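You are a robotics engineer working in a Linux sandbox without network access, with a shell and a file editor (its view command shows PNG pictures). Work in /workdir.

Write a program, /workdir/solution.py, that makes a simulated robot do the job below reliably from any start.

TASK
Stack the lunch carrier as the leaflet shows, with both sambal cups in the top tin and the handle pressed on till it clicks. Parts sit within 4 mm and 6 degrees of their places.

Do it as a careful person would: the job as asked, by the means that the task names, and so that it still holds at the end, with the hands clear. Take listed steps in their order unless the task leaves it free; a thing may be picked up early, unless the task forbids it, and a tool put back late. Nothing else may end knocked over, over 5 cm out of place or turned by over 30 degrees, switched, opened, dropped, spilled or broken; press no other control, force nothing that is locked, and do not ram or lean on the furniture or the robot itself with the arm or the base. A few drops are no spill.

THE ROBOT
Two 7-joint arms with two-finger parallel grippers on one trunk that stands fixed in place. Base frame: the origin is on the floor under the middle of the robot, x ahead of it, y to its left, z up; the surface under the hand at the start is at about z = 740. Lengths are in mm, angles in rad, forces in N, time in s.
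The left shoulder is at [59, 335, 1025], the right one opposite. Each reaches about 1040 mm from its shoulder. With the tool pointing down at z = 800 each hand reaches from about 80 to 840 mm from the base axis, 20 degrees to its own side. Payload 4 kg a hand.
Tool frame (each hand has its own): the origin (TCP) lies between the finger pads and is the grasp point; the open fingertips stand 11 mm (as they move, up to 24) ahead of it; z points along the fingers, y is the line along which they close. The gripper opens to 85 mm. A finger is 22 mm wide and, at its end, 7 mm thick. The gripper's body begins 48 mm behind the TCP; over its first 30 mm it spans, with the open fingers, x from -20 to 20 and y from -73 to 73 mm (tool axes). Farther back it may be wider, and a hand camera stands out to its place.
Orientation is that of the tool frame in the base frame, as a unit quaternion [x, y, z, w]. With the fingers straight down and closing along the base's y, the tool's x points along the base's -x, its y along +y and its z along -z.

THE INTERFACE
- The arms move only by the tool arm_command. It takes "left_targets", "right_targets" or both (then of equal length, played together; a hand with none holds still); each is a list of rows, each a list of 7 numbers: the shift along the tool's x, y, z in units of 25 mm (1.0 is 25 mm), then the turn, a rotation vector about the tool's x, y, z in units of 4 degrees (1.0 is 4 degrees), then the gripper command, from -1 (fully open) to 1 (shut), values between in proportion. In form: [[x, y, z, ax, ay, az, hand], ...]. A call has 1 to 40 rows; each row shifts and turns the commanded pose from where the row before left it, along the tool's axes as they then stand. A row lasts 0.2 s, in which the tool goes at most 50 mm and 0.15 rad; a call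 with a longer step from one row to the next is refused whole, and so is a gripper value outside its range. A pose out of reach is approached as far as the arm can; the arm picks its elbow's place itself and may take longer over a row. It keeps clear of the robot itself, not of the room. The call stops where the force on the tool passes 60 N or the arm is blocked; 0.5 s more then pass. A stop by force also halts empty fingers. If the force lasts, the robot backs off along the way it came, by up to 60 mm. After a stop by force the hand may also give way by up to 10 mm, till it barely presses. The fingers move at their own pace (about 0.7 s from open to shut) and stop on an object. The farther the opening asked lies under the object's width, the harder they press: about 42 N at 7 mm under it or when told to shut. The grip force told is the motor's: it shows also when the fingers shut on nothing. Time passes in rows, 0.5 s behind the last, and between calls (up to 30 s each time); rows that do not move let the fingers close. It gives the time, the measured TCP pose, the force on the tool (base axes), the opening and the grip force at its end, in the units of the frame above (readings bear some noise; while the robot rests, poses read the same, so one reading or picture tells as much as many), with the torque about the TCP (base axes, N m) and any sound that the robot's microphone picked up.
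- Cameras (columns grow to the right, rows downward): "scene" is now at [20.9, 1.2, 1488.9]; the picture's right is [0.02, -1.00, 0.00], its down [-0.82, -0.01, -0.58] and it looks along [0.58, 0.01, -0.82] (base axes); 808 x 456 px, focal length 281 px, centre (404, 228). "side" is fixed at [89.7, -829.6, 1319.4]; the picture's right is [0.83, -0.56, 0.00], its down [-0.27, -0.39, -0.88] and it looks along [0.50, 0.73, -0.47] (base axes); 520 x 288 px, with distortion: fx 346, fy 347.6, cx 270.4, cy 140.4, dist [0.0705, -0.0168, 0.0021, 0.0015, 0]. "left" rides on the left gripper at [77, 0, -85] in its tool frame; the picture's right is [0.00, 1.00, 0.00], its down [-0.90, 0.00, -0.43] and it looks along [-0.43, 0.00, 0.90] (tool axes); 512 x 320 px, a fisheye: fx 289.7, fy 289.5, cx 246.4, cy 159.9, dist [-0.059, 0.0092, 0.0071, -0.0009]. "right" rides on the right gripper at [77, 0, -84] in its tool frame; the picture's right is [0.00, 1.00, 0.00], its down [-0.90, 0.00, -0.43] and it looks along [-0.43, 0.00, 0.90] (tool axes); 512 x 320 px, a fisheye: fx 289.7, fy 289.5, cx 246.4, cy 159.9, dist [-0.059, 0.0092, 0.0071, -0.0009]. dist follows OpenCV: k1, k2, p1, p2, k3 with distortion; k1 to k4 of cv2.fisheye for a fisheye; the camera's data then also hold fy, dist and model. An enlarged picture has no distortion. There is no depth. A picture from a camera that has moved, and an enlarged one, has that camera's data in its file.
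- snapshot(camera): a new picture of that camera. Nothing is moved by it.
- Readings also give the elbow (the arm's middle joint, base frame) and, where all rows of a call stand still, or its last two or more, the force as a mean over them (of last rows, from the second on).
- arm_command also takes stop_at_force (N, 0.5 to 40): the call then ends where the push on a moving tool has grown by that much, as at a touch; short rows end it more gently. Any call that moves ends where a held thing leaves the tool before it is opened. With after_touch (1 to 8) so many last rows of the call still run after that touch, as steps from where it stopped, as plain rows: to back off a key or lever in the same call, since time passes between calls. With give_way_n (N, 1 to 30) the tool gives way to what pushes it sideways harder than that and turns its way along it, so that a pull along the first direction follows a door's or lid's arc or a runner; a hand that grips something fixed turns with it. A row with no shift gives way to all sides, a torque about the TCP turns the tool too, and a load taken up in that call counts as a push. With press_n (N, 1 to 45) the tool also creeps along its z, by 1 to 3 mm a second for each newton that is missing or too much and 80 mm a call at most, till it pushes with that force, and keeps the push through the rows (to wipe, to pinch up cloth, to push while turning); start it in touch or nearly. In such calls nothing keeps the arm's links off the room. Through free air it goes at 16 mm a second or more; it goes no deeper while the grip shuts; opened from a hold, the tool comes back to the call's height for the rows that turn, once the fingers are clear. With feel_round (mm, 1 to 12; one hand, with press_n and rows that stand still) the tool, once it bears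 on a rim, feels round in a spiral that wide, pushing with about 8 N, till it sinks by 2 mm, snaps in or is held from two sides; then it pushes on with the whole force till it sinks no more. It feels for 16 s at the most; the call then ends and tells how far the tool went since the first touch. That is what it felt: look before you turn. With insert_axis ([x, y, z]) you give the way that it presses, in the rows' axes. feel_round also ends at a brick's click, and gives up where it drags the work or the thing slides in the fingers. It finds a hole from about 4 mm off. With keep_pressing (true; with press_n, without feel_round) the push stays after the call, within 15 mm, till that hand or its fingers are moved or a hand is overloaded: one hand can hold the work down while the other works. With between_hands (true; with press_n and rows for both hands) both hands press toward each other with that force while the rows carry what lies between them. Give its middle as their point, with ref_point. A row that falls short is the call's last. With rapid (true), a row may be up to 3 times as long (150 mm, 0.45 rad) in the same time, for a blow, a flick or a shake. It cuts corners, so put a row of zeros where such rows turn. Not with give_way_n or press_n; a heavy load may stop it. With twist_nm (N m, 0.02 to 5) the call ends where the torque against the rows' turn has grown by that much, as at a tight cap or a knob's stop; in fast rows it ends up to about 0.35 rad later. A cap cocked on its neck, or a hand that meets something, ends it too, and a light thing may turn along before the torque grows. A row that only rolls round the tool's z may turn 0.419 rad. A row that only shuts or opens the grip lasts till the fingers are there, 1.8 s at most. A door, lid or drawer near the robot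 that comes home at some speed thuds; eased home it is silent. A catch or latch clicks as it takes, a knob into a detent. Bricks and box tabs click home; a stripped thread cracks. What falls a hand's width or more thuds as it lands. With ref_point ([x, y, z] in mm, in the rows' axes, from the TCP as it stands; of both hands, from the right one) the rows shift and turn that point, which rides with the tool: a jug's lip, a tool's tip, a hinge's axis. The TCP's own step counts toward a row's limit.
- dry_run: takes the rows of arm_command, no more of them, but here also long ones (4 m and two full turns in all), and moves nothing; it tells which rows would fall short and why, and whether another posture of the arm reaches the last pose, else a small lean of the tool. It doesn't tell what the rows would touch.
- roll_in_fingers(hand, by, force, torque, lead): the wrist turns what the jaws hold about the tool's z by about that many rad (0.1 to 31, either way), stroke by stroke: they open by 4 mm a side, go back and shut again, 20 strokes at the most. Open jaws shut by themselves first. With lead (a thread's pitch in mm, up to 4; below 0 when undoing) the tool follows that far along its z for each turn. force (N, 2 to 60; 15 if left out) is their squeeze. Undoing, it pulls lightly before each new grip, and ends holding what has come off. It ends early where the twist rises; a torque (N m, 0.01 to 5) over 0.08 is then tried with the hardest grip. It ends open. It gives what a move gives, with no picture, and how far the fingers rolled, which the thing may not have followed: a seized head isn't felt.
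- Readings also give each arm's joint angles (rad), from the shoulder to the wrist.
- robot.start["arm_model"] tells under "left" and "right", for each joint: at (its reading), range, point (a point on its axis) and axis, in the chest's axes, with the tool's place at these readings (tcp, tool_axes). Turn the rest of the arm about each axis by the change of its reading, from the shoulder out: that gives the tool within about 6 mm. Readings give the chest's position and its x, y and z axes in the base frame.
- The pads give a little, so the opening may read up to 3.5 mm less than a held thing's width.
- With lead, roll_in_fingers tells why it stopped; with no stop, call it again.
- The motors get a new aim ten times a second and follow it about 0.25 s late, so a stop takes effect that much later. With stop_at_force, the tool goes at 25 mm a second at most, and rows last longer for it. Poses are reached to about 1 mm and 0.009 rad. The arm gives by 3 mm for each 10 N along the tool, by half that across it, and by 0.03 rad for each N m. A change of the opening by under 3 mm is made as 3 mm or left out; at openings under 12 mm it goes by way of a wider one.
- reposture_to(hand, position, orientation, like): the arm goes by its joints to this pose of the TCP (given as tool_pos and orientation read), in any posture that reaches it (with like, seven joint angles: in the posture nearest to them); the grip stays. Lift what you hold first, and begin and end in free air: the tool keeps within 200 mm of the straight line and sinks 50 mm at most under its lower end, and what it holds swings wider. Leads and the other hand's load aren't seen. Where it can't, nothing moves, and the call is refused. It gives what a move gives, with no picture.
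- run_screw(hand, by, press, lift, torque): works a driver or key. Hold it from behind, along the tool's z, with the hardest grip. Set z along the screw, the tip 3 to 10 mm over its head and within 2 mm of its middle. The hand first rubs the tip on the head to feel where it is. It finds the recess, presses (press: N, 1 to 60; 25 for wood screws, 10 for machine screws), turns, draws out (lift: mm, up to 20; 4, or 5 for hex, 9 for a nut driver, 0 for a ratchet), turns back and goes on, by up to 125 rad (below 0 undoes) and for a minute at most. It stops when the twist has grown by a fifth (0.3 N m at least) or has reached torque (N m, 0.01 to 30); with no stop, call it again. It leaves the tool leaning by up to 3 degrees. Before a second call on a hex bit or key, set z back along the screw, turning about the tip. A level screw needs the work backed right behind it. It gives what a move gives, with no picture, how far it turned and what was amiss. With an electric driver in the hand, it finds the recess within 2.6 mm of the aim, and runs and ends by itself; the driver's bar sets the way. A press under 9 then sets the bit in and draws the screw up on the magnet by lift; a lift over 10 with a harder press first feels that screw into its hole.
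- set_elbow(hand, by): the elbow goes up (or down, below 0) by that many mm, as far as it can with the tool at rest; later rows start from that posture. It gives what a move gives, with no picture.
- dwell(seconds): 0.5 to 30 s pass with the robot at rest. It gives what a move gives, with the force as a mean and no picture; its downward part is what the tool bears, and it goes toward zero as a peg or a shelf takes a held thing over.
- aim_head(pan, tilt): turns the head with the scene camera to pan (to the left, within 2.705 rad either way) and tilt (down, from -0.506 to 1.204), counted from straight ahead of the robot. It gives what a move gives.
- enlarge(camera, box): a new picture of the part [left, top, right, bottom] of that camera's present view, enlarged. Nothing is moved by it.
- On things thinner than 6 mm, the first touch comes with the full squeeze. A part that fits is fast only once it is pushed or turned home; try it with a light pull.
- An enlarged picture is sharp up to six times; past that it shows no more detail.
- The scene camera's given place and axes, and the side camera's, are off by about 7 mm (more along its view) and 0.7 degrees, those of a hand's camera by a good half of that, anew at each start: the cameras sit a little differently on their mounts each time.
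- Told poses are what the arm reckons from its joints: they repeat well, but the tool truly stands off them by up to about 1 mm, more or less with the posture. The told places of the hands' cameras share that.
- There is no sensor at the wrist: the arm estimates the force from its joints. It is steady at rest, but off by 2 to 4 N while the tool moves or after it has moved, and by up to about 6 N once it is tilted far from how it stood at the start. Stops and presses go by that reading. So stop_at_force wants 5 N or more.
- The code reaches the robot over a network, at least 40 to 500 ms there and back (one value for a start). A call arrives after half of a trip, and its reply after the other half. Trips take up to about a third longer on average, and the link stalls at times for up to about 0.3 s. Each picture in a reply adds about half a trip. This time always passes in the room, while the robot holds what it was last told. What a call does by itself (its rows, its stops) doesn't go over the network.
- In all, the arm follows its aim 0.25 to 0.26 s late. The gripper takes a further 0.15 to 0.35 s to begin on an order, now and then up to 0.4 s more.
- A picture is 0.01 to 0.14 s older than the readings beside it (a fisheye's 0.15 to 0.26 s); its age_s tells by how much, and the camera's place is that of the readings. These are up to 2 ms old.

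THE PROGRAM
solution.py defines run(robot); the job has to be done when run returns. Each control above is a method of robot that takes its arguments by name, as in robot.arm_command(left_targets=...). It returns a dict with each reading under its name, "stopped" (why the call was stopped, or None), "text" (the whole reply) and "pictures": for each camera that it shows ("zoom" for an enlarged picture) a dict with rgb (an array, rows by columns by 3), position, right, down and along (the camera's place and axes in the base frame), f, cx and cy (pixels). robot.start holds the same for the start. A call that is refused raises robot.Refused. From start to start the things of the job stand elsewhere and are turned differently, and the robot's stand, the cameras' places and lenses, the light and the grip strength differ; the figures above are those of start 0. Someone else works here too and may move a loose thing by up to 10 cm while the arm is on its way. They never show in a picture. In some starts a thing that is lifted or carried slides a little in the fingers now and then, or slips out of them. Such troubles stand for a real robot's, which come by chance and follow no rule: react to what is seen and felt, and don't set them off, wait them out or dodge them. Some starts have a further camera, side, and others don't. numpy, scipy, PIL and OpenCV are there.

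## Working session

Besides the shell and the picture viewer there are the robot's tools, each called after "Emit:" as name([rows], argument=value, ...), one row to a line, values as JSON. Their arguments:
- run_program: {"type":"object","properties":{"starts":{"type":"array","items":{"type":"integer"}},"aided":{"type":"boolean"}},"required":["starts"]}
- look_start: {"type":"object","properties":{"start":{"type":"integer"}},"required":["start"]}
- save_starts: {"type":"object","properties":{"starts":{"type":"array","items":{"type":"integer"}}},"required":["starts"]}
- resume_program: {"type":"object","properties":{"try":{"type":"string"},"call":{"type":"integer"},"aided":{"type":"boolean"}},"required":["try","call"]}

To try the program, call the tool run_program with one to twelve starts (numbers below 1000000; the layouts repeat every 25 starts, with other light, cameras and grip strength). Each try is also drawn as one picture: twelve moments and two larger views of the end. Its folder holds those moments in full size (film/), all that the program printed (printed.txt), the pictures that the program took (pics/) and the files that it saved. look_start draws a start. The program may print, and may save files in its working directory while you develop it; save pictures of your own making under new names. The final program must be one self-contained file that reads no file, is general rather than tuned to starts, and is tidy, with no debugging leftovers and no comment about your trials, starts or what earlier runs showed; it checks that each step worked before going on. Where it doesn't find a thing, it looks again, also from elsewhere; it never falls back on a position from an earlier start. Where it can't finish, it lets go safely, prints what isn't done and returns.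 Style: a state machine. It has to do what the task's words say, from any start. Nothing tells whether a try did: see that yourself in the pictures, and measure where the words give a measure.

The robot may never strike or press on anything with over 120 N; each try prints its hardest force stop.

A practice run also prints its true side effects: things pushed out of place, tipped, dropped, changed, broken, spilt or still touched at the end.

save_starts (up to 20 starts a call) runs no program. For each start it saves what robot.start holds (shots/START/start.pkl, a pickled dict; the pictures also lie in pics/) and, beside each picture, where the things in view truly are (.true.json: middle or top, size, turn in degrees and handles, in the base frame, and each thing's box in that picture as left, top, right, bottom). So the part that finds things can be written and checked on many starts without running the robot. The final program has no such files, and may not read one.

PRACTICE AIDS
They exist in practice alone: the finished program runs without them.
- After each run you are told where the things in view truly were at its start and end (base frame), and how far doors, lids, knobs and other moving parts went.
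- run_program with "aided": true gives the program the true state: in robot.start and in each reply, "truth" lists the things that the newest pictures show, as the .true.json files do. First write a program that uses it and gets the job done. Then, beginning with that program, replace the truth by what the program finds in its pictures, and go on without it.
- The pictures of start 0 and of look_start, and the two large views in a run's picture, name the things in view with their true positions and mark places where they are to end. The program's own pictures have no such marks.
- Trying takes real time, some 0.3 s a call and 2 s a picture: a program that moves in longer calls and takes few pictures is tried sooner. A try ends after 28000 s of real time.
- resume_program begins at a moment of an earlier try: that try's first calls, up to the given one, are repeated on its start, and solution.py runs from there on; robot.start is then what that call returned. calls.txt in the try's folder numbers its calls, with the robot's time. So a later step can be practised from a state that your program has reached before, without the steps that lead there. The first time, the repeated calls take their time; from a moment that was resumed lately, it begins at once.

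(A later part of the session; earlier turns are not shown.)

```bash
cd /workdir && cat dev/p1_motion.py
```

```text
# ---------------------------------------------------------------- arms

class Chain:
    """An arm's kinematics; predicts the joint angles along a path of tool poses."""

    EASY = np.array([[-2.9, -2.1, -2.9, 0.33, -2.9, -1.99, -2.97], [2.9, 2.1, 2.9, 2.45, 2.9, 1.99, 2.97]])
    UTMOST = np.array([[-3.0, -2.17, -3.0, 0.19, -3.0, -2.025, -3.03], [3.0, 2.17, 3.0, 2.5, 3.0, 2.025, 3.03]])

    def __init__(self, model, chest):
        self.zero = np.array(model["at"])
        self.points = np.array(model["point"]) + chest
        self.axes = np.array(model["axis"]) / np.linalg.norm(model["axis"], axis=1)[:, None]
        self.cross = np.array([np.cross(np.eye(3), axis) for axis in self.axes])
        self.tcp = np.array(model["tcp"]) + chest
        self.tool = np.array(model["tool_axes"]).T
        self.shoulder = self.points[1]

    def forward(self, joints):
        """The tool's position and axes, the Jacobian with lengths in units of 300 mm, and the elbow."""
        d = (joints - self.zero)[:, None, None]
        turns = np.eye(3) + np.sin(d) * self.cross + (1 - np.cos(d)) * (self.cross @ self.cross)
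        R, shift = np.eye(3), np.zeros(3)
        axes, points = np.empty((7, 3)), np.empty((7, 3))
        for i in range(7):
            axes[i], points[i] = R @ self.axes[i], R @ self.points[i] + shift
            R = R @ turns[i]
            shift = points[i] - R @ self.points[i]
        tcp = R @ self.tcp + shift
        return tcp, R @ self.tool, np.vstack([np.cross(axes, tcp - points).T / 300, axes.T]), points[3]

    def follow(self, joints, path, tight=False):
        """The joints at the path's end and how strained the way is, or None if it can't be gone."""
        low, high = self.UTMOST if tight else self.EASY
        allowed = min(0.0, np.minimum(joints - low, high - joints).min() - 0.02)
        least = np.inf
        for T in path:
            before = joints
            for _ in range(8):
                tcp, R, J, elbow = self.forward(joints)
                E = T[:3, :3] @ R.T
                error = np.r_[(T[:3, 3] - tcp) / 300, (E - E.T)[[2, 0, 1], [1, 2, 0]] / 2]
                if np.abs(error).max() < 3e-3:
                    break
                joints = joints + J.T @ np.linalg.solve(J @ J.T + 1e-3 * np.eye(6), error)
            else:
                return None
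            least = min(least, *(joints - low), *(high - joints))
            if least < allowed or np.abs(joints - before).max() > 0.9 or elbow[2] < self.shoulder[2] + 20:
                return None
        return joints, max(0.0, 1 - least / 0.3) ** 2

    def span(self, T):
        """From the shoulder to the wrist, with the tool at this pose."""
        return T[:3, 3] - 310 * T[:3, 2] - self.shoulder

    def may_reach(self, T, tight=False):
        low, high = (215, 732) if tight else (260, 725)
        return low < np.linalg.norm(self.span(T)) < high

    def awkwardness(self, T):
        """Grows toward the end of the arm's reach, and as the hand's camera turns to face the shoulder."""
        span = self.span(T)
        facing = abs(wrap(heading_of(T) - np.degrees(np.arctan2(-span[1], -span[0]))))
        return max(0, (np.linalg.norm(span) - 640) / 70) ** 2 + max(0, 1 - facing / 35) ** 2


class Link:
    """The robot together with its latest readings."""

    def __init__(self, robot):
        self.robot = robot
        self.state = dict(robot.start)
        self.heard = ""

    def call(self, control, **arguments):
        try:
            reply = getattr(self.robot, control)(**arguments)
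        except self.robot.Refused as refusal:
            raise Setback(f"{control} was refused: {refusal}") from None
        self.state.update(reply)
        self.heard += str(reply.get("heard") or "")
        return reply

    def enlarge(self, camera, whole, pixels):
        """A new picture of that part of the camera's whole picture which holds the pixels."""
        size = whole["rgb"].shape[1::-1]
        box = np.clip([pixels.min(axis=0), pixels.max(axis=0)], 0, size)
        return self.call("enlarge", camera=camera, box=box.ravel().tolist())["pictures"]["zoom"]


class Hand:
    """One arm with its gripper and camera."""

    def __init__(self, link, side):
        self.link, self.side = link, side
        self.sign = 1 if side == "left" else -1
        self.chain = Chain(link.state["arm_model"][side], np.array(link.state["chest position"]))
        self.home = pose(340, 500 * self.sign, 1120, -95 * self.sign, 0, 180)
        self.home_joints = None
        self.opening = 85.0
        self.lens = link.state["pictures"][side]
        self.mount = inverse(self.pose) @ camera_pose(self.lens)
        self.correction = np.eye(4)
        self.calibrated = False

    def reading(self, name):
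        return np.array(self.link.state[f"{self.side}_{name}"], float)

    @property
    def pose(self):
        T = np.eye(4)
        T[:3, :3] = Rotation.from_quat(self.reading("orientation")).as_matrix()
        T[:3, 3] = self.reading("tool_pos")
        return T

    @property
    def joints(self):
        return self.reading("joint angles")

    @property
    def width(self):
        return float(self.reading("grip_width"))

    def row(self, A, B):
        step = inverse(A) @ B
        turn = Rotation.from_matrix(step[:3, :3]).as_rotvec(degrees=True)
        return [*map(float, step[:3, 3] / 25), *map(float, turn / 4), 1 - 2 * self.opening / 85]

    def still(self, count):
        return [self.row(np.eye(4), np.eye(4))] * count

    def rows(self, path, speed):
        """Rows along the path that start and end gently; speed is in mm a row."""
        steps = np.array([gap(A, B) for A, B in itertools.pairwise(path)])
        clock = np.r_[0, np.cumsum(np.maximum(steps[:, 0] / speed, steps[:, 1] / min(7.5, speed / 4)) + 1e-6)]
        count = int(np.ceil(clock[-1])) + (3 if clock[-1] > 1 else 0)
        pace = np.minimum(1, np.minimum(np.arange(count) + 0.7, count - np.arange(count) - 0.3) / 2.5)
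        stops = [path[0]]
        for moment in np.cumsum(pace) / pace.sum() * clock[-1]:
            i = min(np.searchsorted(clock, moment, "right") - 1, len(steps) - 1)
            stops.append(between(path[i], path[i + 1], [min(1, (moment - clock[i]) / (clock[i + 1] - clock[i]))])[0])
        return [self.row(A, B) for A, B in itertools.pairwise(stops)]

    def send(self, rows, **options):
        """Plays the rows; returns why they were stopped, or None."""
        for batch in np.array_split(rows, -(-len(rows) // 40)):
            stopped = self.link.call("arm_command", **{f"{self.side}_targets": batch.tolist()}, **options)["stopped"]
            if stopped:
                return stopped
        return None

    def travel(self, legs, speed=42.0):
        """Goes along the legs of a route through free air."""
        stopped = self.send([row for leg in legs for row in self.rows(leg, speed)] + self.still(1))
        if stopped:
            raise Setback(f"the {self.side} arm was {stopped}")
        distance, angle = gap(self.pose, legs[-1][-1])
        if distance > 10 or angle > 4:
            raise Setback(f"the {self.side} arm fell short by {distance:.0f} mm and {angle:.0f} degrees")

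    def move(self, target, speed=25.0):
        self.travel([line(self.pose, target)], speed)

    def feel(self, target, force, speed=5.0):
        """Goes straight to the target unless it touches something first; returns whether it stopped."""
        return bool(self.send(self.rows(line(self.pose, target), speed), stop_at_force=force))

    def grip(self, opening):
        self.opening = float(np.clip(opening, 0, 85))
        self.send(self.still(1))

    def view(self, points, solids=()):
        """A new picture of the hand's camera, enlarged round these points."""
        local = apply(inverse(self.pose @ self.mount @ self.correction), points)
        flat = np.clip(local[:, :2] / np.maximum(local[:, 2:], 20), (-0.95, -0.48), (0.95, 0.48))
        low, high = flat.min(axis=0) - 0.1, flat.max(axis=0) + 0.1
        square = corners((low[0], high[0]), (low[1], high[1]), (0,))[:, :2]
        lens = self.lens
        matrix = np.array([[lens["f"], 0, lens["cx"]], [0, lens["fy"], lens["cy"]], [0, 0, 1]])
        pixels = cv2.fisheye.distortPoints(square[None], matrix, np.array(lens["dist"], float))[0]
        picture = self.link.enlarge(self.side, lens, pixels)
        return View(picture, self.correction, [(self.width, self.pose), *solids])


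# ---------------------------------------------------------------- planning

# tool: the tool's pose in the part's frame; opening, squeeze, release: the openings before, during
# and after the hold; width: what the fingers then measure; stacks: whether the part can be stacked so.
Grasp = namedtuple("Grasp", "tool opening squeeze release width stacks cost")
Plan = namedtuple("Plan", "hand grasp turn end relay cost")

UNDERSIDES = {
    "tin": np.vstack([ring(TIN_R, -TIN_H, 16), ring(30, -TIN_H, 5), corners((-LUG_END, LUG_END), (0,), (LUG_BOTTOM,))]),
    "cup": np.vstack([ring(CUP_R, 0, 8), ring(CUP_R - 3, -CUP_H, 8)]),
    "lid": np.vstack([ring(LID_R, -LID_H, 16), ring(30, -LID_H, 5)]),
    "handle": corners(np.linspace(-LUG_END, LUG_END, 7), (-10, 10), (SOCKET_END, -25)),
}
# The height over the table at which a part waits above the carrier.
HOVER = {"tin": POST_TOP + 12 + TIN_H, "cup": POST_TOP + 14, "lid": POST_TOP + 20, "handle": POST_TOP + 14 - SOCKET_END}
# How far the gripper's outline, which is drawn generously at the fingertips, stays over the table in a grasp.
HEADROOM = {"tin": -3, "cup": 4, "lid": -3, "handle": -3}


def outline_of(kind):
    return np.vstack([UNDERSIDES[kind], UNDERSIDES[kind] * (1, 1, 0)])


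def backed(tool):
    """Where the tool stands just before a grasp and just after it."""
    return tool @ pose(z=-70) if is_level(tool) else raised(tool, 32)


def tip_ahead(opening):
    return 24 - 13 * (opening / 85) ** 2


def gripper_outline(opening):
    half = opening / 2
    return np.vstack([
        corners((-11, 11), (-half - 7, -half, half, half + 7), (tip_ahead(opening),)),
        corners((-11, 11), (-half - 13, half + 13), (tip_ahead(opening) - 7,)),
        corners((-18, 18), (-half - 30, half + 30), (tip_ahead(opening) - 45,)),
        corners((-20, 20), (-max(63, half + 31), -30, 0, 30, max(63, half + 31)), (-62,)),
        corners((-56, 40, 68, 100), (-15, 15), (-85,)),
        corners((50, 80), (-46, 0, 46), (-138,)),
        *(ring(45, z, 8) for z in (-110, -170, -220, -270, -320))])


def grasps(name):
    """Ways to hold a part: a tin by its wall, a cup by its sides, the lid by its knob, the handle by its grip."""
    kind, result = kind_of(name), []
    if kind == "tin":
        best = 68 if name == "cream" else 93
        for around, side, lean in itertools.product((best, 40, 135), (1, -1), (0, 10, 20, 27)):
            tool = pose(heading=side * around) @ pose(58.2, 0, -11, -side * 90, lean, 180) @ pose(z=-17)
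            result.append(Grasp(tool, 26, 0, 18, 3.8, around == best, (lean / 25) ** 2))
    elif kind == "cup":
        for lean in (0, 10, -10, 20, -20, 27, -27):
            tool = pose(0, 0, -5, 0, lean, 180) @ pose(z=-14)
            result.append(Grasp(tool, 70, 40, 50, 43.5, True, (lean / 20) ** 2))
        # For a cup that has fallen over: from its side, or from its foot, where it is narrower.
        for lean in (42, -42, 65, -65, 83, -83, 105, -105):
            result.append(Grasp(pose(0, 0, -5, 0, lean, 180) @ pose(z=-14), 62, 40, 52, 43.5, False, 3))
        for lean in (132, -132, 148, -148):
            result.append(Grasp(pose(0, 0, -20, 0, lean, 180) @ pose(z=-14), 62, 37, 50, 40.5, False, 3))
    elif kind == "lid":
        for lean in (0, 15, 30):
            tool = pose(0, 0, KNOB_H - 9, 0, lean, 180) @ pose(z=-15)
            result.append(Grasp(tool, 55, 0, 45, 2 * KNOB_R, True, (lean / 35) ** 2))
    else:
        for heading, lean, roll in itertools.product((0, 180), (0, 12, -12, 22, -22), (0, 10, -10, 18, -18)):
            back = 17 + abs(lean) / 5 + abs(roll) / 4.8
            tool = pose(roll=-93) @ pose(0, 0, 0, heading, lean, 180 + roll) @ pose(z=-back)
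            result.append(Grasp(tool, 34 - abs(roll) / 1.8, 0, 32 - abs(roll) / 2, 2 * GRIP_R,
                                roll == 0 and abs(lean) < 15, (lean / 14) ** 2 + (roll / 9) ** 2))
    return result


class World:
    """Where the things are, and routes between them."""

    def __init__(self):
        self.loose = {}         # poses of the parts that are neither held nor stacked
        self.frame = None
        self.stacked = {}       # poses of the stacked parts, in the frame's axes
        self.leaflet = set()    # cylinders
        self.known_table = []   # places where a part has stood
        self.attempts = Counter()

    def top_tin(self):
        return next((name for name in TINS[::-1] if name in self.stacked), None)

    def top(self):
        """The uppermost round part of the carrier, and its pose in the frame's axes."""
        name = "lid" if "lid" in self.stacked else self.top_tin() or "frame"
        return name, self.stacked.get(name, np.eye(4))

    def place(self, name):
        """Where a part belongs, in the frame's axes: the cups and the lid go with the top tin."""
        if kind_of(name) in ("cup", "lid") and TINS[-1] in self.stacked:
            return self.stacked[TINS[-1]] @ inverse(seat_of(TINS[-1])) @ seat_of(name)
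        return seat_of(name)

    def solids(self, origin):
        """The frame, the top tin and what lies in or on it, with the frame at that pose."""
        names = [name for name in self.stacked if name not in TINS or name == self.top_tin()]
        return [("frame", origin)] + [(kind_of(name), origin @ self.stacked[name]) for name in names]

    def on_carrier(self, T):
        return np.linalg.norm(T[:2, 3] - self.frame[:2, 3]) < BASE_R

    def tips_covered(self):
        return "handle" in self.stacked or "handle" in self.loose and self.on_carrier(self.loose["handle"])

    def carrier_shapes(self, margin):
        level = self.stacked[self.top_tin()][2, 3] if self.stacked else BASE_TOP
        shapes = [([(0, 0, 0)], BASE_R, level), ([(-POST_X, 0, 0), (POST_X, 0, 0)], 12 + margin, POST_TOP)]
        if "lid" in self.stacked:
            shapes.append(([(0, 0, 0)], 15, POST_TOP))
        if "handle" in self.stacked:
            shapes.append((corners((-60, -30, 0, 30, 60), (0,), (0,)), 20, POST_TOP + 50))
        return [(self.frame, at, radius, TABLE + top) for at, radius, top in shapes]

    def obstacles(self, without=(), margin=0):
        """Upright cylinders, as rows of x, y, radius and top; the margin widens the frame's uprights."""
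        shapes = [] if self.frame is None or "frame" in without else self.carrier_shapes(margin)
        for name, T in self.loose.items():
            if name in without:
                continue
            if name in TINS:
                shapes += [(T, [(0, 0, 0)], TIN_R, T[2, 3]), (T, [(-66, 0, 0), (66, 0, 0)], 11, T[2, 3])]
            elif name == "handle":
                shapes.append((T, corners((-55, -20, 20, 55), (0,), (-40, -10)), 20, T[2, 3] + 14))
            elif name == "lid":
                shapes += [(T, [(0, 0, 0)], LID_R, T[2, 3]), (T, [(0, 0, 0)], 14, T[2, 3] + KNOB_H)]
            else:
                top = apply(T, UNDERSIDES["cup"])[:, 2].max()
                shapes.append((T, [(0, 0, -CUP_H / 2)], CUP_R + 4 * is_level(T), top))
        cylinders = [(*p[:2], radius, top) for T, at, radius, top in shapes for p in apply(T, at)]
        return np.array(cylinders + sorted(self.leaflet)).reshape(-1, 4)

    @staticmethod
    def lift(path, body, obstacles, aside, above):
        """How far each pose has to rise for the body to clear the table and the obstacles."""
        points = body @ path[:, :3, :3].transpose(0, 2, 1) + path[:, None, :3, 3]
        floor = np.full(points.shape[:2], TABLE)
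        low, high = points.min(axis=(0, 1)), points.max(axis=(0, 1))
        for x, y, radius, top in obstacles:
            reach = radius + aside
            if low[0] - reach < x < high[0] + reach and low[1] - reach < y < high[1] + reach:
                near = np.hypot(points[..., 0] - x, points[..., 1] - y) < reach
                floor[near] = np.maximum(floor[near], top)
        return (floor + above - points[..., 2]).max(axis=1)

    def routes(self, start, end, body, obstacles, room):
        """Routes as lists of legs, with their costs: straight up, over everything in the way, straight down."""
        a, b = vector(start), vector(end)
        short = wrap(b[3] - a[3])
        across = np.array([a[1] - b[1], b[0] - a[0]])
        across /= max(np.linalg.norm(across), 150.0)
        for bow, turn in itertools.product((0, 110, -110, 220, -220), (short, short - np.copysign(360, short))):
            b[3] = a[3] + turn
            count = 3 + int(max((np.linalg.norm(b[:3] - a[:3]) + abs(bow)) / 22, np.abs(b[3:] - a[3:]).max() / 8))
            t = np.linspace(0, 1, count)[:, None]
            way = a + t * (b - a)
            way[:, :2] += np.sin(np.pi * t) * bow * across
            need = way[:, 2] + np.maximum(0, self.lift(poses(way), body, obstacles, 22 * room, 12 * room))
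            need = np.maximum(need, np.r_[need[1:], 0])
            run = np.r_[0, np.cumsum(np.linalg.norm(np.diff(way[:, :2], axis=0), axis=1))]
            way[:, 2] = (need - 0.8 * np.maximum(0, np.abs(run - run[:, None]) - 20)).max(axis=1)
            over = poses(way)
            legs = [line(start, over[0]), over, line(over[-1], end)]
            legs = [leg for leg in legs if leg is over or gap(leg[0], leg[-1])[0] > 0.01]
            yield legs, abs(turn) / 900 + abs(bow) / 700

    def route(self, hand, joints, start, end, body, obstacles, tight=False):
        """The first route that the arm can go: its legs, the joints at its end and its cost.

        A tight route passes nearer to things and to the joints' limits than any plan counts on.
        """
        if not hand.chain.may_reach(end, tight):
            return None
        for legs, cost in self.routes(start, end, body, obstacles, 0.7 if tight else 1.0):
            path = np.concatenate(legs)
            if all(hand.chain.may_reach(T, tight) for T in path[2:]):
                gone = hand.chain.follow(joints, path, tight)
                if gone:
                    return legs, gone[0], cost + gone[1]
        return None

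    def vantage(self, hand, tool, target, offset):
        """A free pose with the target at that offset from the TCP, turned like the tool and leaning as needed."""
        upright = tool @ pose(*(apply(inverse(tool), target) - offset))
        away = target - hand.chain.shoulder
        pivot = pose(*target, np.degrees(np.arctan2(away[1], away[0])))
        for lean in range(0, 41, 8):
            T = pivot @ pose(lean=-lean) @ inverse(pivot) @ upright
            T = raised(T, max(0, self.lift(T[None], gripper_outline(85), self.obstacles(), 24, 15)[0]))
            if np.linalg.norm(hand.chain.span(T)) < 695:
                break
        return T

    def look_pose(self, hand, name, part, tool):
        """Where the hand stands, turned as for the grasp, to see the whole part clear of the fingers."""
        middle = apply(part, [0, 0, -24 if name == "handle" else 0])
        aside = apply(inverse(tool), middle)[1] / 2
        offset = {"cup": (30, 0, 100), "handle": (22, aside, 135)}.get(kind_of(name), (40, aside, 135))
        return self.vantage(hand, tool, middle, offset)

    def ends(self, name, frame=None):
        """The poses in which the part fits the carrier."""
        frame = self.frame if frame is None else frame
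        return [frame @ self.place(name) @ pose(heading=h) for h in range(0, 360, 30 if name == "lid" else 180)]

    @staticmethod
    def hover(name, end, relay):
        return raised(end, 40 if relay else TABLE + HOVER[kind_of(name)] - end[2, 3])

    def has_room(self, kind, tool, opening, obstacles, aside):
        """Whether the open gripper touches nothing at a grasp and just before it."""
        path = between(backed(tool), tool, (0, 0.5, 1) if is_level(tool) else (1,))
        return self.lift(path, gripper_outline(opening), obstacles, aside, HEADROOM[kind]).max() <= 0

    def picks(self, hand, name, part):
        """Grasps of the part that touch nothing else, each with the turn of the part it uses and a cost."""
        kind, in_carrier = kind_of(name), self.on_carrier(part)
        obstacles = self.obstacles((name, "frame") if in_carrier else (name,))
        turns = (0,) if kind == "handle" else (0, 180) if kind == "tin" or in_carrier else range(0, 360, 45)
        for grasp, turn in itertools.product(grasps(name), turns):
            tool = part @ pose(heading=turn) @ grasp.tool
            if in_carrier:
                grasp = grasp._replace(opening=grasp.release)
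            if hand.chain.may_reach(backed(tool)) and not (in_carrier and not self.fits(name, grasp, tool)):
                for aside, cost in ((22, 0.0), (12, 0.4), (4, 1.5)):
                    if self.has_room(kind, tool, grasp.opening, obstacles, aside):
                        yield grasp, turn, cost
                        break

    def fits(self, name, grasp, tool, frame=None):
        """Whether the hand has room at the carrier; with a cup, it may not lean far toward the nearer upright."""
        local = inverse(self.frame if frame is None else frame) @ tool
        cup = local @ inverse(grasp.tool)
        return grasp.stacks and not (kind_of(name) == "cup" and -local[0, 2] * np.sign(cup[0, 3]) > 0.2)

    def drops(self, hand, name, grasp, ends, relay):
        """Those of the ends to which the hand may bring the part with this grasp, each with a cost."""
        obstacles = self.obstacles((name,)) if relay else None
        for end in ends:
            tool, over = end @ grasp.tool, self.hover(name, end, relay) @ grasp.tool
            if hand.chain.may_reach(over) and hand.chain.may_reach(tool) and (
                    self.has_room(kind_of(name), tool, grasp.release, obstacles, 15) if relay
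                    else self.fits(name, grasp, tool)):
                yield end, hand.chain.awkwardness(over)

    @staticmethod
    def carried(name, grasp):
        return np.vstack([gripper_outline(grasp.width), apply(inverse(grasp.tool), UNDERSIDES[kind_of(name)])])

    def approach(self, hand, name, part, pick, grasp):
        """The joints and the cost after looking at the part and going down to it, or None."""
        joints, start, total = hand.joints, hand.pose, 0.0
        for stop in self.look_pose(hand, name, part, pick), backed(pick):
            way = self.route(hand, joints, start, stop, gripper_outline(grasp.opening), self.obstacles())
            if not way:
                return None
            joints, start, total = way[1], stop, total + way[2] / 2
        down = hand.chain.follow(joints, line(start, pick))
        return down and (down[0], total + down[1])

    def delivery(self, hand, joints, start, name, grasp, end, relay):
        """The cost of carrying the part to the end, or None."""
        over = self.hover(name, end, relay) @ grasp.tool
        way = self.route(hand, joints, start, over, self.carried(name, grasp), self.obstacles((name,)))
        down = way and hand.chain.follow(way[1], line(raised(over, 8), end @ grasp.tool))
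        return down and way[2] + 2 * down[1] + 1e-3

    def plan(self, hands, name, part, ends, relay=False, enough=4):
        """The cheapest of the first few workable ways to pick the part up and bring it to one of the ends."""
        options = []
        for hand in hands:
            drops = {}
            for grasp, turn, cost in self.picks(hand, name, part):
                pick, key = part @ pose(heading=turn) @ grasp.tool, grasp.tool.tobytes()
                if key not in drops:
                    drops[key] = list(self.drops(hand, name, grasp, ends, relay))
                cost += grasp.cost + hand.chain.awkwardness(pick)
                cost += max(0, self.attempts[name, hand.side, key, relay] - 1)
                options += [(cost + more, hand, grasp, turn, end, pick) for end, more in drops[key]]
        plans, approaches = [], {}
        for guess, hand, grasp, turn, end, pick in sorted(options, key=lambda option: option[0])[:80]:
            key = hand.side, pick.tobytes()
            if key not in approaches:
                approaches[key] = self.approach(hand, name, part, pick, grasp)
            cost = approaches[key] and self.delivery(hand, approaches[key][0], pick, name, grasp, end, relay)
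            if cost:
                plans.append(Plan(hand, grasp, turn, end, relay, guess + approaches[key][1] + cost))
                if len(plans) == enough:
                    break
        return min(plans, key=lambda plan: plan.cost, default=None)

    def note_attempt(self, name, plan):
        """A grasp that has been tried again and again counts as dearer, so that another gets its turn."""
        self.attempts[name, plan.hand.side, plan.grasp.tool.tobytes(), plan.relay] += 1

    def plan_held(self, hand, name, grasp, ends, relay=False):
        """A way to bring the part that the hand holds to one of the ends."""
        for end, cost in sorted(self.drops(hand, name, grasp, ends, relay), key=lambda drop: drop[1]):
            if self.delivery(hand, hand.joints, hand.pose, name, grasp, end, relay):
                return Plan(hand, grasp, 0, end, relay, cost)
        return None

    def free_spots(self, name, way):
        """For each of a few free spots of the table, the best first: the part's poses there."""
        obstacles = self.obstacles((name,))
        spots = corners(np.arange(350, 760, 20), np.arange(-480, 481, 20), (0,))[:, :2]
        spots = spots[Delaunay(self.known_table, qhull_options="QJ").find_simplex(spots) >= 0]
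        room = (np.linalg.norm(spots[:, None] - obstacles[:, :2], axis=-1) - obstacles[:, 2]).min(axis=1)
        room -= 30 if kind_of(name) == "cup" else 88
        rank = np.linalg.norm(spots - (480, 0), axis=1) - 3 * np.minimum(room, 50)
        chosen = []
        for spot in spots[room > 0][np.argsort(rank[room > 0])]:
            if len(chosen) < 10 and all(np.linalg.norm(spot - other) > 90 for other in chosen):
                chosen.append(spot)
                yield [resting(name, *spot, heading, way) for heading in range(0, 360, 45)]

    def plan_relay(self, hands, name, part, way=UPRIGHT):
        """A plan that sets the part down on a free spot from which it can be stacked or, if it lies, set upright."""
        for ends in self.free_spots(name, way):
            while plan := self.plan(hands, name, part, ends, relay=True, enough=1):
                if (self.plan(hands, name, plan.end, self.ends(name), enough=1)
                        or way == ON_ITS_SIDE and self.plan_relay(hands, name, plan.end)):
                    return plan
                ends = [end for end in ends if end is not plan.end and (name in TINS or is_level(end))]
        return None

    def next_move(self, hands, name):
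        part = self.loose[name]
        return (self.plan(hands, name, part, self.ends(name)) or self.plan_relay(hands, name, part)
                or name in CUPS and way_of(part) != UPRIGHT and self.plan_relay(hands, name, part, ON_ITS_SIDE))

    def strain(self, hands, frame):
        """How hard it is to reach into the top tin with the frame at this pose."""
        def costs(name):
            for hand, grasp, end in itertools.product(hands, grasps(name), self.ends(name, frame)):
                over = self.hover(name, end, False) @ grasp.tool
                if self.fits(name, grasp, end @ grasp.tool, frame):
                    yield grasp.cost + hand.chain.awkwardness(over) + 5 * (not hand.chain.may_reach(over))
        return max(min(costs(name)) for name in CUPS)

    def handier_frame(self, hands):
        """A pose for the frame, a little nearer or turned, if it stands almost out of reach; else None."""
        obstacles = self.obstacles(("frame",))
        best, least = None, self.strain(hands, self.frame) - 0.8
        for (x, y), turn in itertools.product([(0, 0), (-35, 0), (-28, 20), (-28, -20), (-18, 0)], (0, 18, -18)):
            frame = pose(x, y) @ self.frame @ pose(heading=turn)
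            outline = apply(frame, np.vstack([ring(BASE_R, 0, 24), corners((-LUG_END, LUG_END), (-10, 10), (0,))]))
            room = (np.linalg.norm(outline[:, None, :2] - obstacles[:, :2], axis=-1) - obstacles[:, 2]).min()
            strain = self.strain(hands, frame) + abs(turn) / 60
            if room > 18 and strain < least:
                best, least = frame, strain
        return best
```

```bash
cd /workdir && ls runs | tail -12; cat runs/024_start107/printed.txt | tail -70
```

```text
018_start1009
018_start1010
018_start1011
019_start1003
020_start1003
021_start1003
022_start103
022_start106
023_start106
023_start110
024_start106
024_start107
      fit#203 tin s6 sup 0.33 d [  5.6  -5.   -6.2   2.9  14.4 -17.2] err [-3.   3.6 12.8] -3.9
      fit#203 tin s6 sup 0.27 d [  5.8  -6.5  -6.5   5.3  13.8 -12.5] err [-1.5  3.9 19.5] -1.5
      fit#203 tin s6 sup 0.31 d [  5.9  -8.    6.6   0.8 -13.6  14.3] err [-0.   4.1 39.6] -6.0
      fit#203 tin s6 sup 0.29 d [  5.9  -7.8  -2.4   1.3 -13.   14.6] err [-0.2  4.1 37.6] -5.4
      fit#203 tin s6 sup 0.32 d [  7.5  -6.8  -2.9   2.6 -13.7  15.5] err [-1.3  5.6 44.1] -4.2
      fit#203 tin s6 sup 0.33 d [  8.1  -4.6  -6.4   1.7 -13.7  16.1] err [-3.5  6.  47.6] -5.1
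      fit#203 tin s6 sup 0.21 d [  4.8  -8.5  -4.9  -3.7 -16.9 -12.7] err [ 0.5  3.  56.1] -10.5
      fit#203 tin s6 sup 0.22 d [  6.3  -5.4  -6.8  -1.9  -8.  -12.7] err [-2.6  4.3 61.2] -8.7
pink, inspect: it sits 58.0 mm and 6 degrees off its place
[564s #203] pink recover
[564s #203] pink survey
      seen 7 of 7 missing set()
[571s #206] pink measure
      fit#208 tin s5 sup 0.28 d [ 1.3 -0.6  0.5 -0.5  0.   0. ] err [-1.2 -0.   0.5] -0.4
      fit#208 tin s20 sup 0.20 d [ -9.  -22.3   1.6  12.4   0.    0. ] err [21.1 -8.7  1.6] 12.5
      fit#208 tin s20 sup 0.19 d [-19.1 -14.4   0.5 -17.7   0.    0. ] err [21.5 -9.1  0.5] 12.4
      fit#208 tin s20 sup 0.19 d [  2.9 -22.1  -0.2  10.1   0.    0. ] err [19.  -8.2 -0.2] -19.8
      fit#208 tin s20 sup 0.25 d [ 10.3 -21.4   0.6  15.6   0.    0. ] err [-0.7 22.7  0.6] 75.7
      fit#208 tin s20 sup 0.27 d [ 13.9  17.9   0.2 -20.2   0.    0. ] err [-1.  21.9  0.2] -80.1
      fit#208 tin s20 sup 0.26 d [ -2.1 -26.   -2.2   6.9   0.    0. ] err [-0.3 25.6 -2.2] -83.0
pink, measure: the carrier is not where it was last seen
[583s #208] pink recover
[583s #208] pink survey
      seen 7 of 7 missing set()
[588s #211] pink measure
      fit#213 tin s5 sup 0.28 d [ 1.2 -0.5  0.9 -0.5  0.   0. ] err [-1.3 -0.1  0.9] -0.4
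      fit#213 tin s20 sup 0.24 d [ -8.3 -21.3   0.6 -18.8   0.    0. ] err [20.2 -8.1  0.6] -18.7
      fit#213 tin s20 sup 0.23 d [-21.6 -15.1   0.9 -16.5   0.    0. ] err [ 23.5 -10.8   0.9] 13.5
      fit#213 tin s20 sup 0.24 d [  3.5 -23.    1.   11.2   0.    0. ] err [20.1 -8.1  1. ] -18.7
      fit#213 tin s20 sup 0.25 d [ 11.1 -23.8  -2.2  -8.4   0.    0. ] err [-0.3 25.3 -2.2] 51.6
      fit#213 tin s20 sup 0.25 d [ 13.5  17.1   1.7 -19.9   0.    0. ] err [-0.8 20.9  1.7] -79.9
      fit#213 tin s20 sup 0.27 d [ -2.  -24.1  -1.    8.    0.    0. ] err [-0.2 23.6 -1. ] -81.9
pink, measure: the carrier is not where it was last seen
[599s #213] pink recover
[599s #213] pink survey
      seen 7 of 7 missing set()
[604s #216] pink measure
      fit#218 tin s5 sup 0.24 d [ 1.  -4.3  0.6 -3.4  0.   0. ] err [ 2.5 -0.1  0.6] -3.4
      fit#218 tin s20 sup 0.23 d [ -8.4 -21.6  -0.3 -18.7   0.    0. ] err [20.5 -8.2 -0.3] -18.7
      fit#218 tin s20 sup 0.22 d [-17.9 -14.6   0.8  -0.5   0.    0. ] err [21.  -8.   0.8] 29.5
      fit#218 tin s20 sup 0.22 d [  3.1 -21.9   0.8  10.    0.    0. ] err [18.9 -8.   0.8] -20.0
      fit#218 tin s20 sup 0.27 d [ 10.8 -23.8  -1.7  -8.4   0.    0. ] err [-0.1 25.1 -1.7] 51.6
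      fit#218 tin s20 sup 0.25 d [ 14.   17.8   0.3 -20.3   0.    0. ] err [-0.8 21.8  0.3] -80.3
      fit#218 tin s20 sup 0.27 d [ -2.4 -25.9  -2.6   6.8   0.    0. ] err [-0.  25.4 -2.6] -83.2
pink, measure: the carrier is not where it was last seen
[615s #218] pink recover
[615s #218] pink survey
      seen 7 of 7 missing set()
[620s #221] pink measure
      fit#223 tin s5 sup 0.24 d [ 1.6 -0.7  1.3 -0.4  0.   0. ] err [-1.1  0.3  1.3] -0.4
      fit#223 tin s20 sup 0.24 d [ -8.1 -21.3   1.4 -18.4   0.    0. ] err [20.1 -8.   1.4] -18.3
      fit#223 tin s20 sup 0.24 d [-17.1 -14.    1.   -0.6   0.    0. ] err [20.  -7.7  1. ] 29.5
      fit#223 tin s20 sup 0.24 d [  3.7 -23.    1.4  11.7   0.    0. ] err [20.1 -7.9  1.4] -18.3
      fit#223 tin s20 sup 0.29 d [ 10.5 -21.5  -0.1  -6.6   0.    0. ] err [-0.8 22.9 -0.1] 53.5
      fit#223 tin s20 sup 0.28 d [ 13.8  18.   -0.8 -20.2   0.    0. ] err [-1.1 21.9 -0.8] -80.1
      fit#223 tin s20 sup 0.23 d [ -1.8 -25.4  -2.4   6.8   0.    0. ] err [-0.5 24.9 -2.4] -83.1
pink, measure: the carrier is not where it was last seen
[632s #223] pink give_up
[632s #223] pink finish
Not done: pink, cream, cup 1, cup 2, lid, handle
----------------------------------------------------------------------------------------------------------------------------------------------------------------------------------------------------------------------------------------------------------------------------------------------------------------------------------------------------------------------------------------------------------------------------------------------------------------------------------------------------------------------------------------------------------------------------------------------------------------------------------------------------------------------------------------------------------------------------------------------------------------------------------------------------------------------------------------------------------------------------------------------------------------------------------------------------------------------------------------------------------------------------------------------------------------------------------------------------------------------------------------------------------------------------------------------------------------------------------------------------------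------------------------------------------------------------------------------------------------------------------------------------------------------------------------------------------------------------------------------------------------------------------------------------------------------------------------------------------------------------------------------------------------------------------------------------------------------------------------------------------------------------------------------------------------------------------------------------------------------------------------------------------------------------------------------------------------------------------
t 637 calls 224
pink, inspect: it is not seen in the carrier
pink, sweep: the part is not to be seen on the table
pink, inspect: it sits 58.0 mm and 6 degrees off its place
pink, measure: the carrier is not where it was last seen
pink, measure: the carrier is not where it was last seen
pink, measure: the carrier is not where it was last seen
pink, measure: the carrier is not where it was last seen
Not done: pink, cream, cup 1, cup 2, lid, handle
```

```bash
cd /workdir && python3 dev/calls.py 024_start107 150 200 2>&1 | cut -c1-220; cat dev/calls.py
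```

```text
150 arm_command t421.2 left n11 pos [566.2 342.3 824.2] F [-0.6  0.3  0. ] w 26.0 gf 0.1   
151 enlarge t0.0
152 arm_command t423.1 left n2 pos [566.3 342.3 824.4] F [-0.5  0.2  0.1] w 26.0 gf 0.1   
153 arm_command t425.9 left n10 pos [567.4 342.  790.9] F [-0.2 -0.8  1.8] w 26.0 gf 0.1 7  
154 arm_command t427.4 left n1 pos [567.2 341.7 791. ] F [-0.9 -1.5  2. ] w 3.6 gf 37.7   
155 arm_command t429.7 left n7 pos [567.9 341.5 811.2] F [-0.6 -1.3 -3.7] w 3.6 gf 37.7   
156 enlarge t0.0
157 arm_command t436.4 left n25 pos [ 556.7  118.5 1052.4] F [-1.2 -0.4 -3.5] w 3.6 gf 37.2   
158 arm_command t437.9 left n1 pos [ 556.7  118.6 1052.6] F [-0.3 -0.4  0. ] w 18.1 gf 0.0   
159 arm_command t438.9 left n1 pos [ 556.6  118.6 1052.5] F [-0.5 -0.7  0.3] w 18.1 gf 0.0   
160 arm_command t441.2 left n7 pos [ 556.6  119.2 1084.3] F [-0.2 -0.6 -1.3] w 18.1 gf 0.1   
161 arm_command t444.7 left n13 pos [ 628.5  134.  1061.5] F [-1.4 -0.6 -0.5] w 84.8 gf 0.1   
162 enlarge t0.0
163 arm_command t451.1 left n17 pos [ 338.5  499.6 1117.7] F [ 0.1 -1.6  0.4] w 84.8 gf 0.1   
164 enlarge t0.0
165 enlarge t0.0
166 arm_command t462.7 left n15 pos [ 591.9  183.  1094.7] F [-0.6 -0.4 -1.2] w 17.6 gf 0.1   
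167 enlarge t0.0
168 arm_command t465.6 left n7 pos [ 558.9  121.4 1016.9] F [0.8 0.6 0.6] w 17.6 gf 0.1   
169 enlarge t0.0
170 arm_command t467.5 left n2 pos [ 558.8  121.9 1017.9] F [ 0.3  0.4 -0.2] w 17.6 gf 0.1   
171 arm_command t470.4 left n10 pos [558.4 121.4 984.5] F [-0.3 -0.1  0. ] w 17.6 gf 0.0 7  
172 arm_command t471.8 left n1 pos [559.2 121.5 984.7] F [ 1.9 -0.4 -0.4] w 3.6 gf 37.7   
173 arm_command t474.1 left n7 pos [ 559.1  121.1 1006.8] F [-2.7  0.7 -2.4] w 3.6 gf 37.2   
174 enlarge t0.0
175 arm_command t478.2 left n13 pos [ 555.4  117.4 1050.3] F [-2.  -0.8 -0.6] w 1.5 gf 34.4   
176 arm_command t479.6 left n1 pos [ 555.4  117.2 1049.5] F [-1.4 -1.1  0.2] w 18.1 gf 0.1   
177 arm_command t481.9 left n7 pos [ 555.6  117.1 1081.5] F [-1.1  0.4 -0.7] w 18.1 gf 0.2   
178 arm_command t485.4 left n13 pos [ 627.3  134.3 1061.4] F [-2.4 -1.2  1.1] w 85.3 gf 0.1   
179 enlarge t0.0
180 arm_command t491.1 left n9 pos [ 485.8  136.6 1050.1] F [ 0.4 -0.4 -0.7] w 85.3 gf 0.1   
181 enlarge t0.0
182 arm_command t497.6 left n10 pos [ 684.   147.6 1045.5] F [-1.3  0.3  0.4] w 85.3 gf 0.1   
183 enlarge t0.0
184 arm_command t505.1 left n17 pos [ 339.4  500.1 1118.4] F [-0.6 -1.1  0.1] w 85.3 gf 0.1   
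185 arm_command t509.0 right n15 pos [ 500.7 -130.6 1049.5] F [ 0.9 -2.   1.2] w 85.3 gf 0.0   
186 enlarge t0.0
187 arm_command t515.1 right n9 pos [ 656.8 -153.4 1038.8] F [ 1.1 -1.6  0.8] w 85.3 gf 0.1   
188 enlarge t0.0
189 arm_command t522.8 right n17 pos [ 339.6 -500.1 1118.2] F [ 2.2 -1.4  0.1] w 85.3 gf 0.0   
190 arm_command t525.6 left n10 pos [ 500.1  449.8 1050. ] F [-0.6 -0.3  0.6] w 85.3 gf 0.1   
191 enlarge t0.0
192 arm_command t531.2 left n10 pos [ 697.4  442.2 1046.9] F [-1.5 -0.4 -0.4] w 85.3 gf 0.0   
193 enlarge t0.0
194 arm_command t537.6 left n14 pos [ 339.7  500.  1119.7] F [-0.5 -0.6 -0.4] w 85.3 gf 0.0   
195 arm_command t540.5 right n10 pos [ 499.6 -449.5 1048.5] F [ 0.4 -1.7  0.7] w 85.3 gf 0.1   
196 enlarge t0.0
197 arm_command t546.5 right n10 pos [ 698.3 -441.7 1047.4] F [ 0.  -2.  -0.7] w 85.3 gf 0.1   
198 enlarge t0.0
199 arm_command t552.7 right n14 pos [ 339.5 -499.9 1120. ] F [ 0.3 -0.5  2.2] w 85.3 gf 0.1   
200 enlarge t0.0
import sys,pickle,numpy as np
np.set_printoptions(suppress=True,precision=1,linewidth=200)
d,a,b=sys.argv[1],int(sys.argv[2]),int(sys.argv[3])
st,C=pickle.load(open(f'runs/{d}/calls.pkl','rb'))
for i in range(a,min(b,len(C))+1):
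    c,ar,r=C[i-1]
    s='left' if 'left_targets' in ar or ar.get('hand')=='left' else 'right' if 'right_targets' in ar or ar.get('hand')=='right' else None
    o=f"{i} {c} t{r.get('time',0):.1f}"
    if s:
        rows=ar.get(s+'_targets',[])
        o+=f" {s} n{len(rows)} pos {np.array(r[s+'_tool_pos'])} F {np.array(r[s+'_contact_force'])} w {r[s+'_grip_width']} gf {r[s+'_grip_force']} {ar.get('stop_at_force','')} {r.get('heard') or ''} {(r.get('stopped') or '')[:70]}"
    if len(sys.argv)>4: o+=' '+str([(t['centre'],t.get('tilt')) for t in r.get('truth',[]) if sys.argv[4] in t['name']])
    print(o)
```

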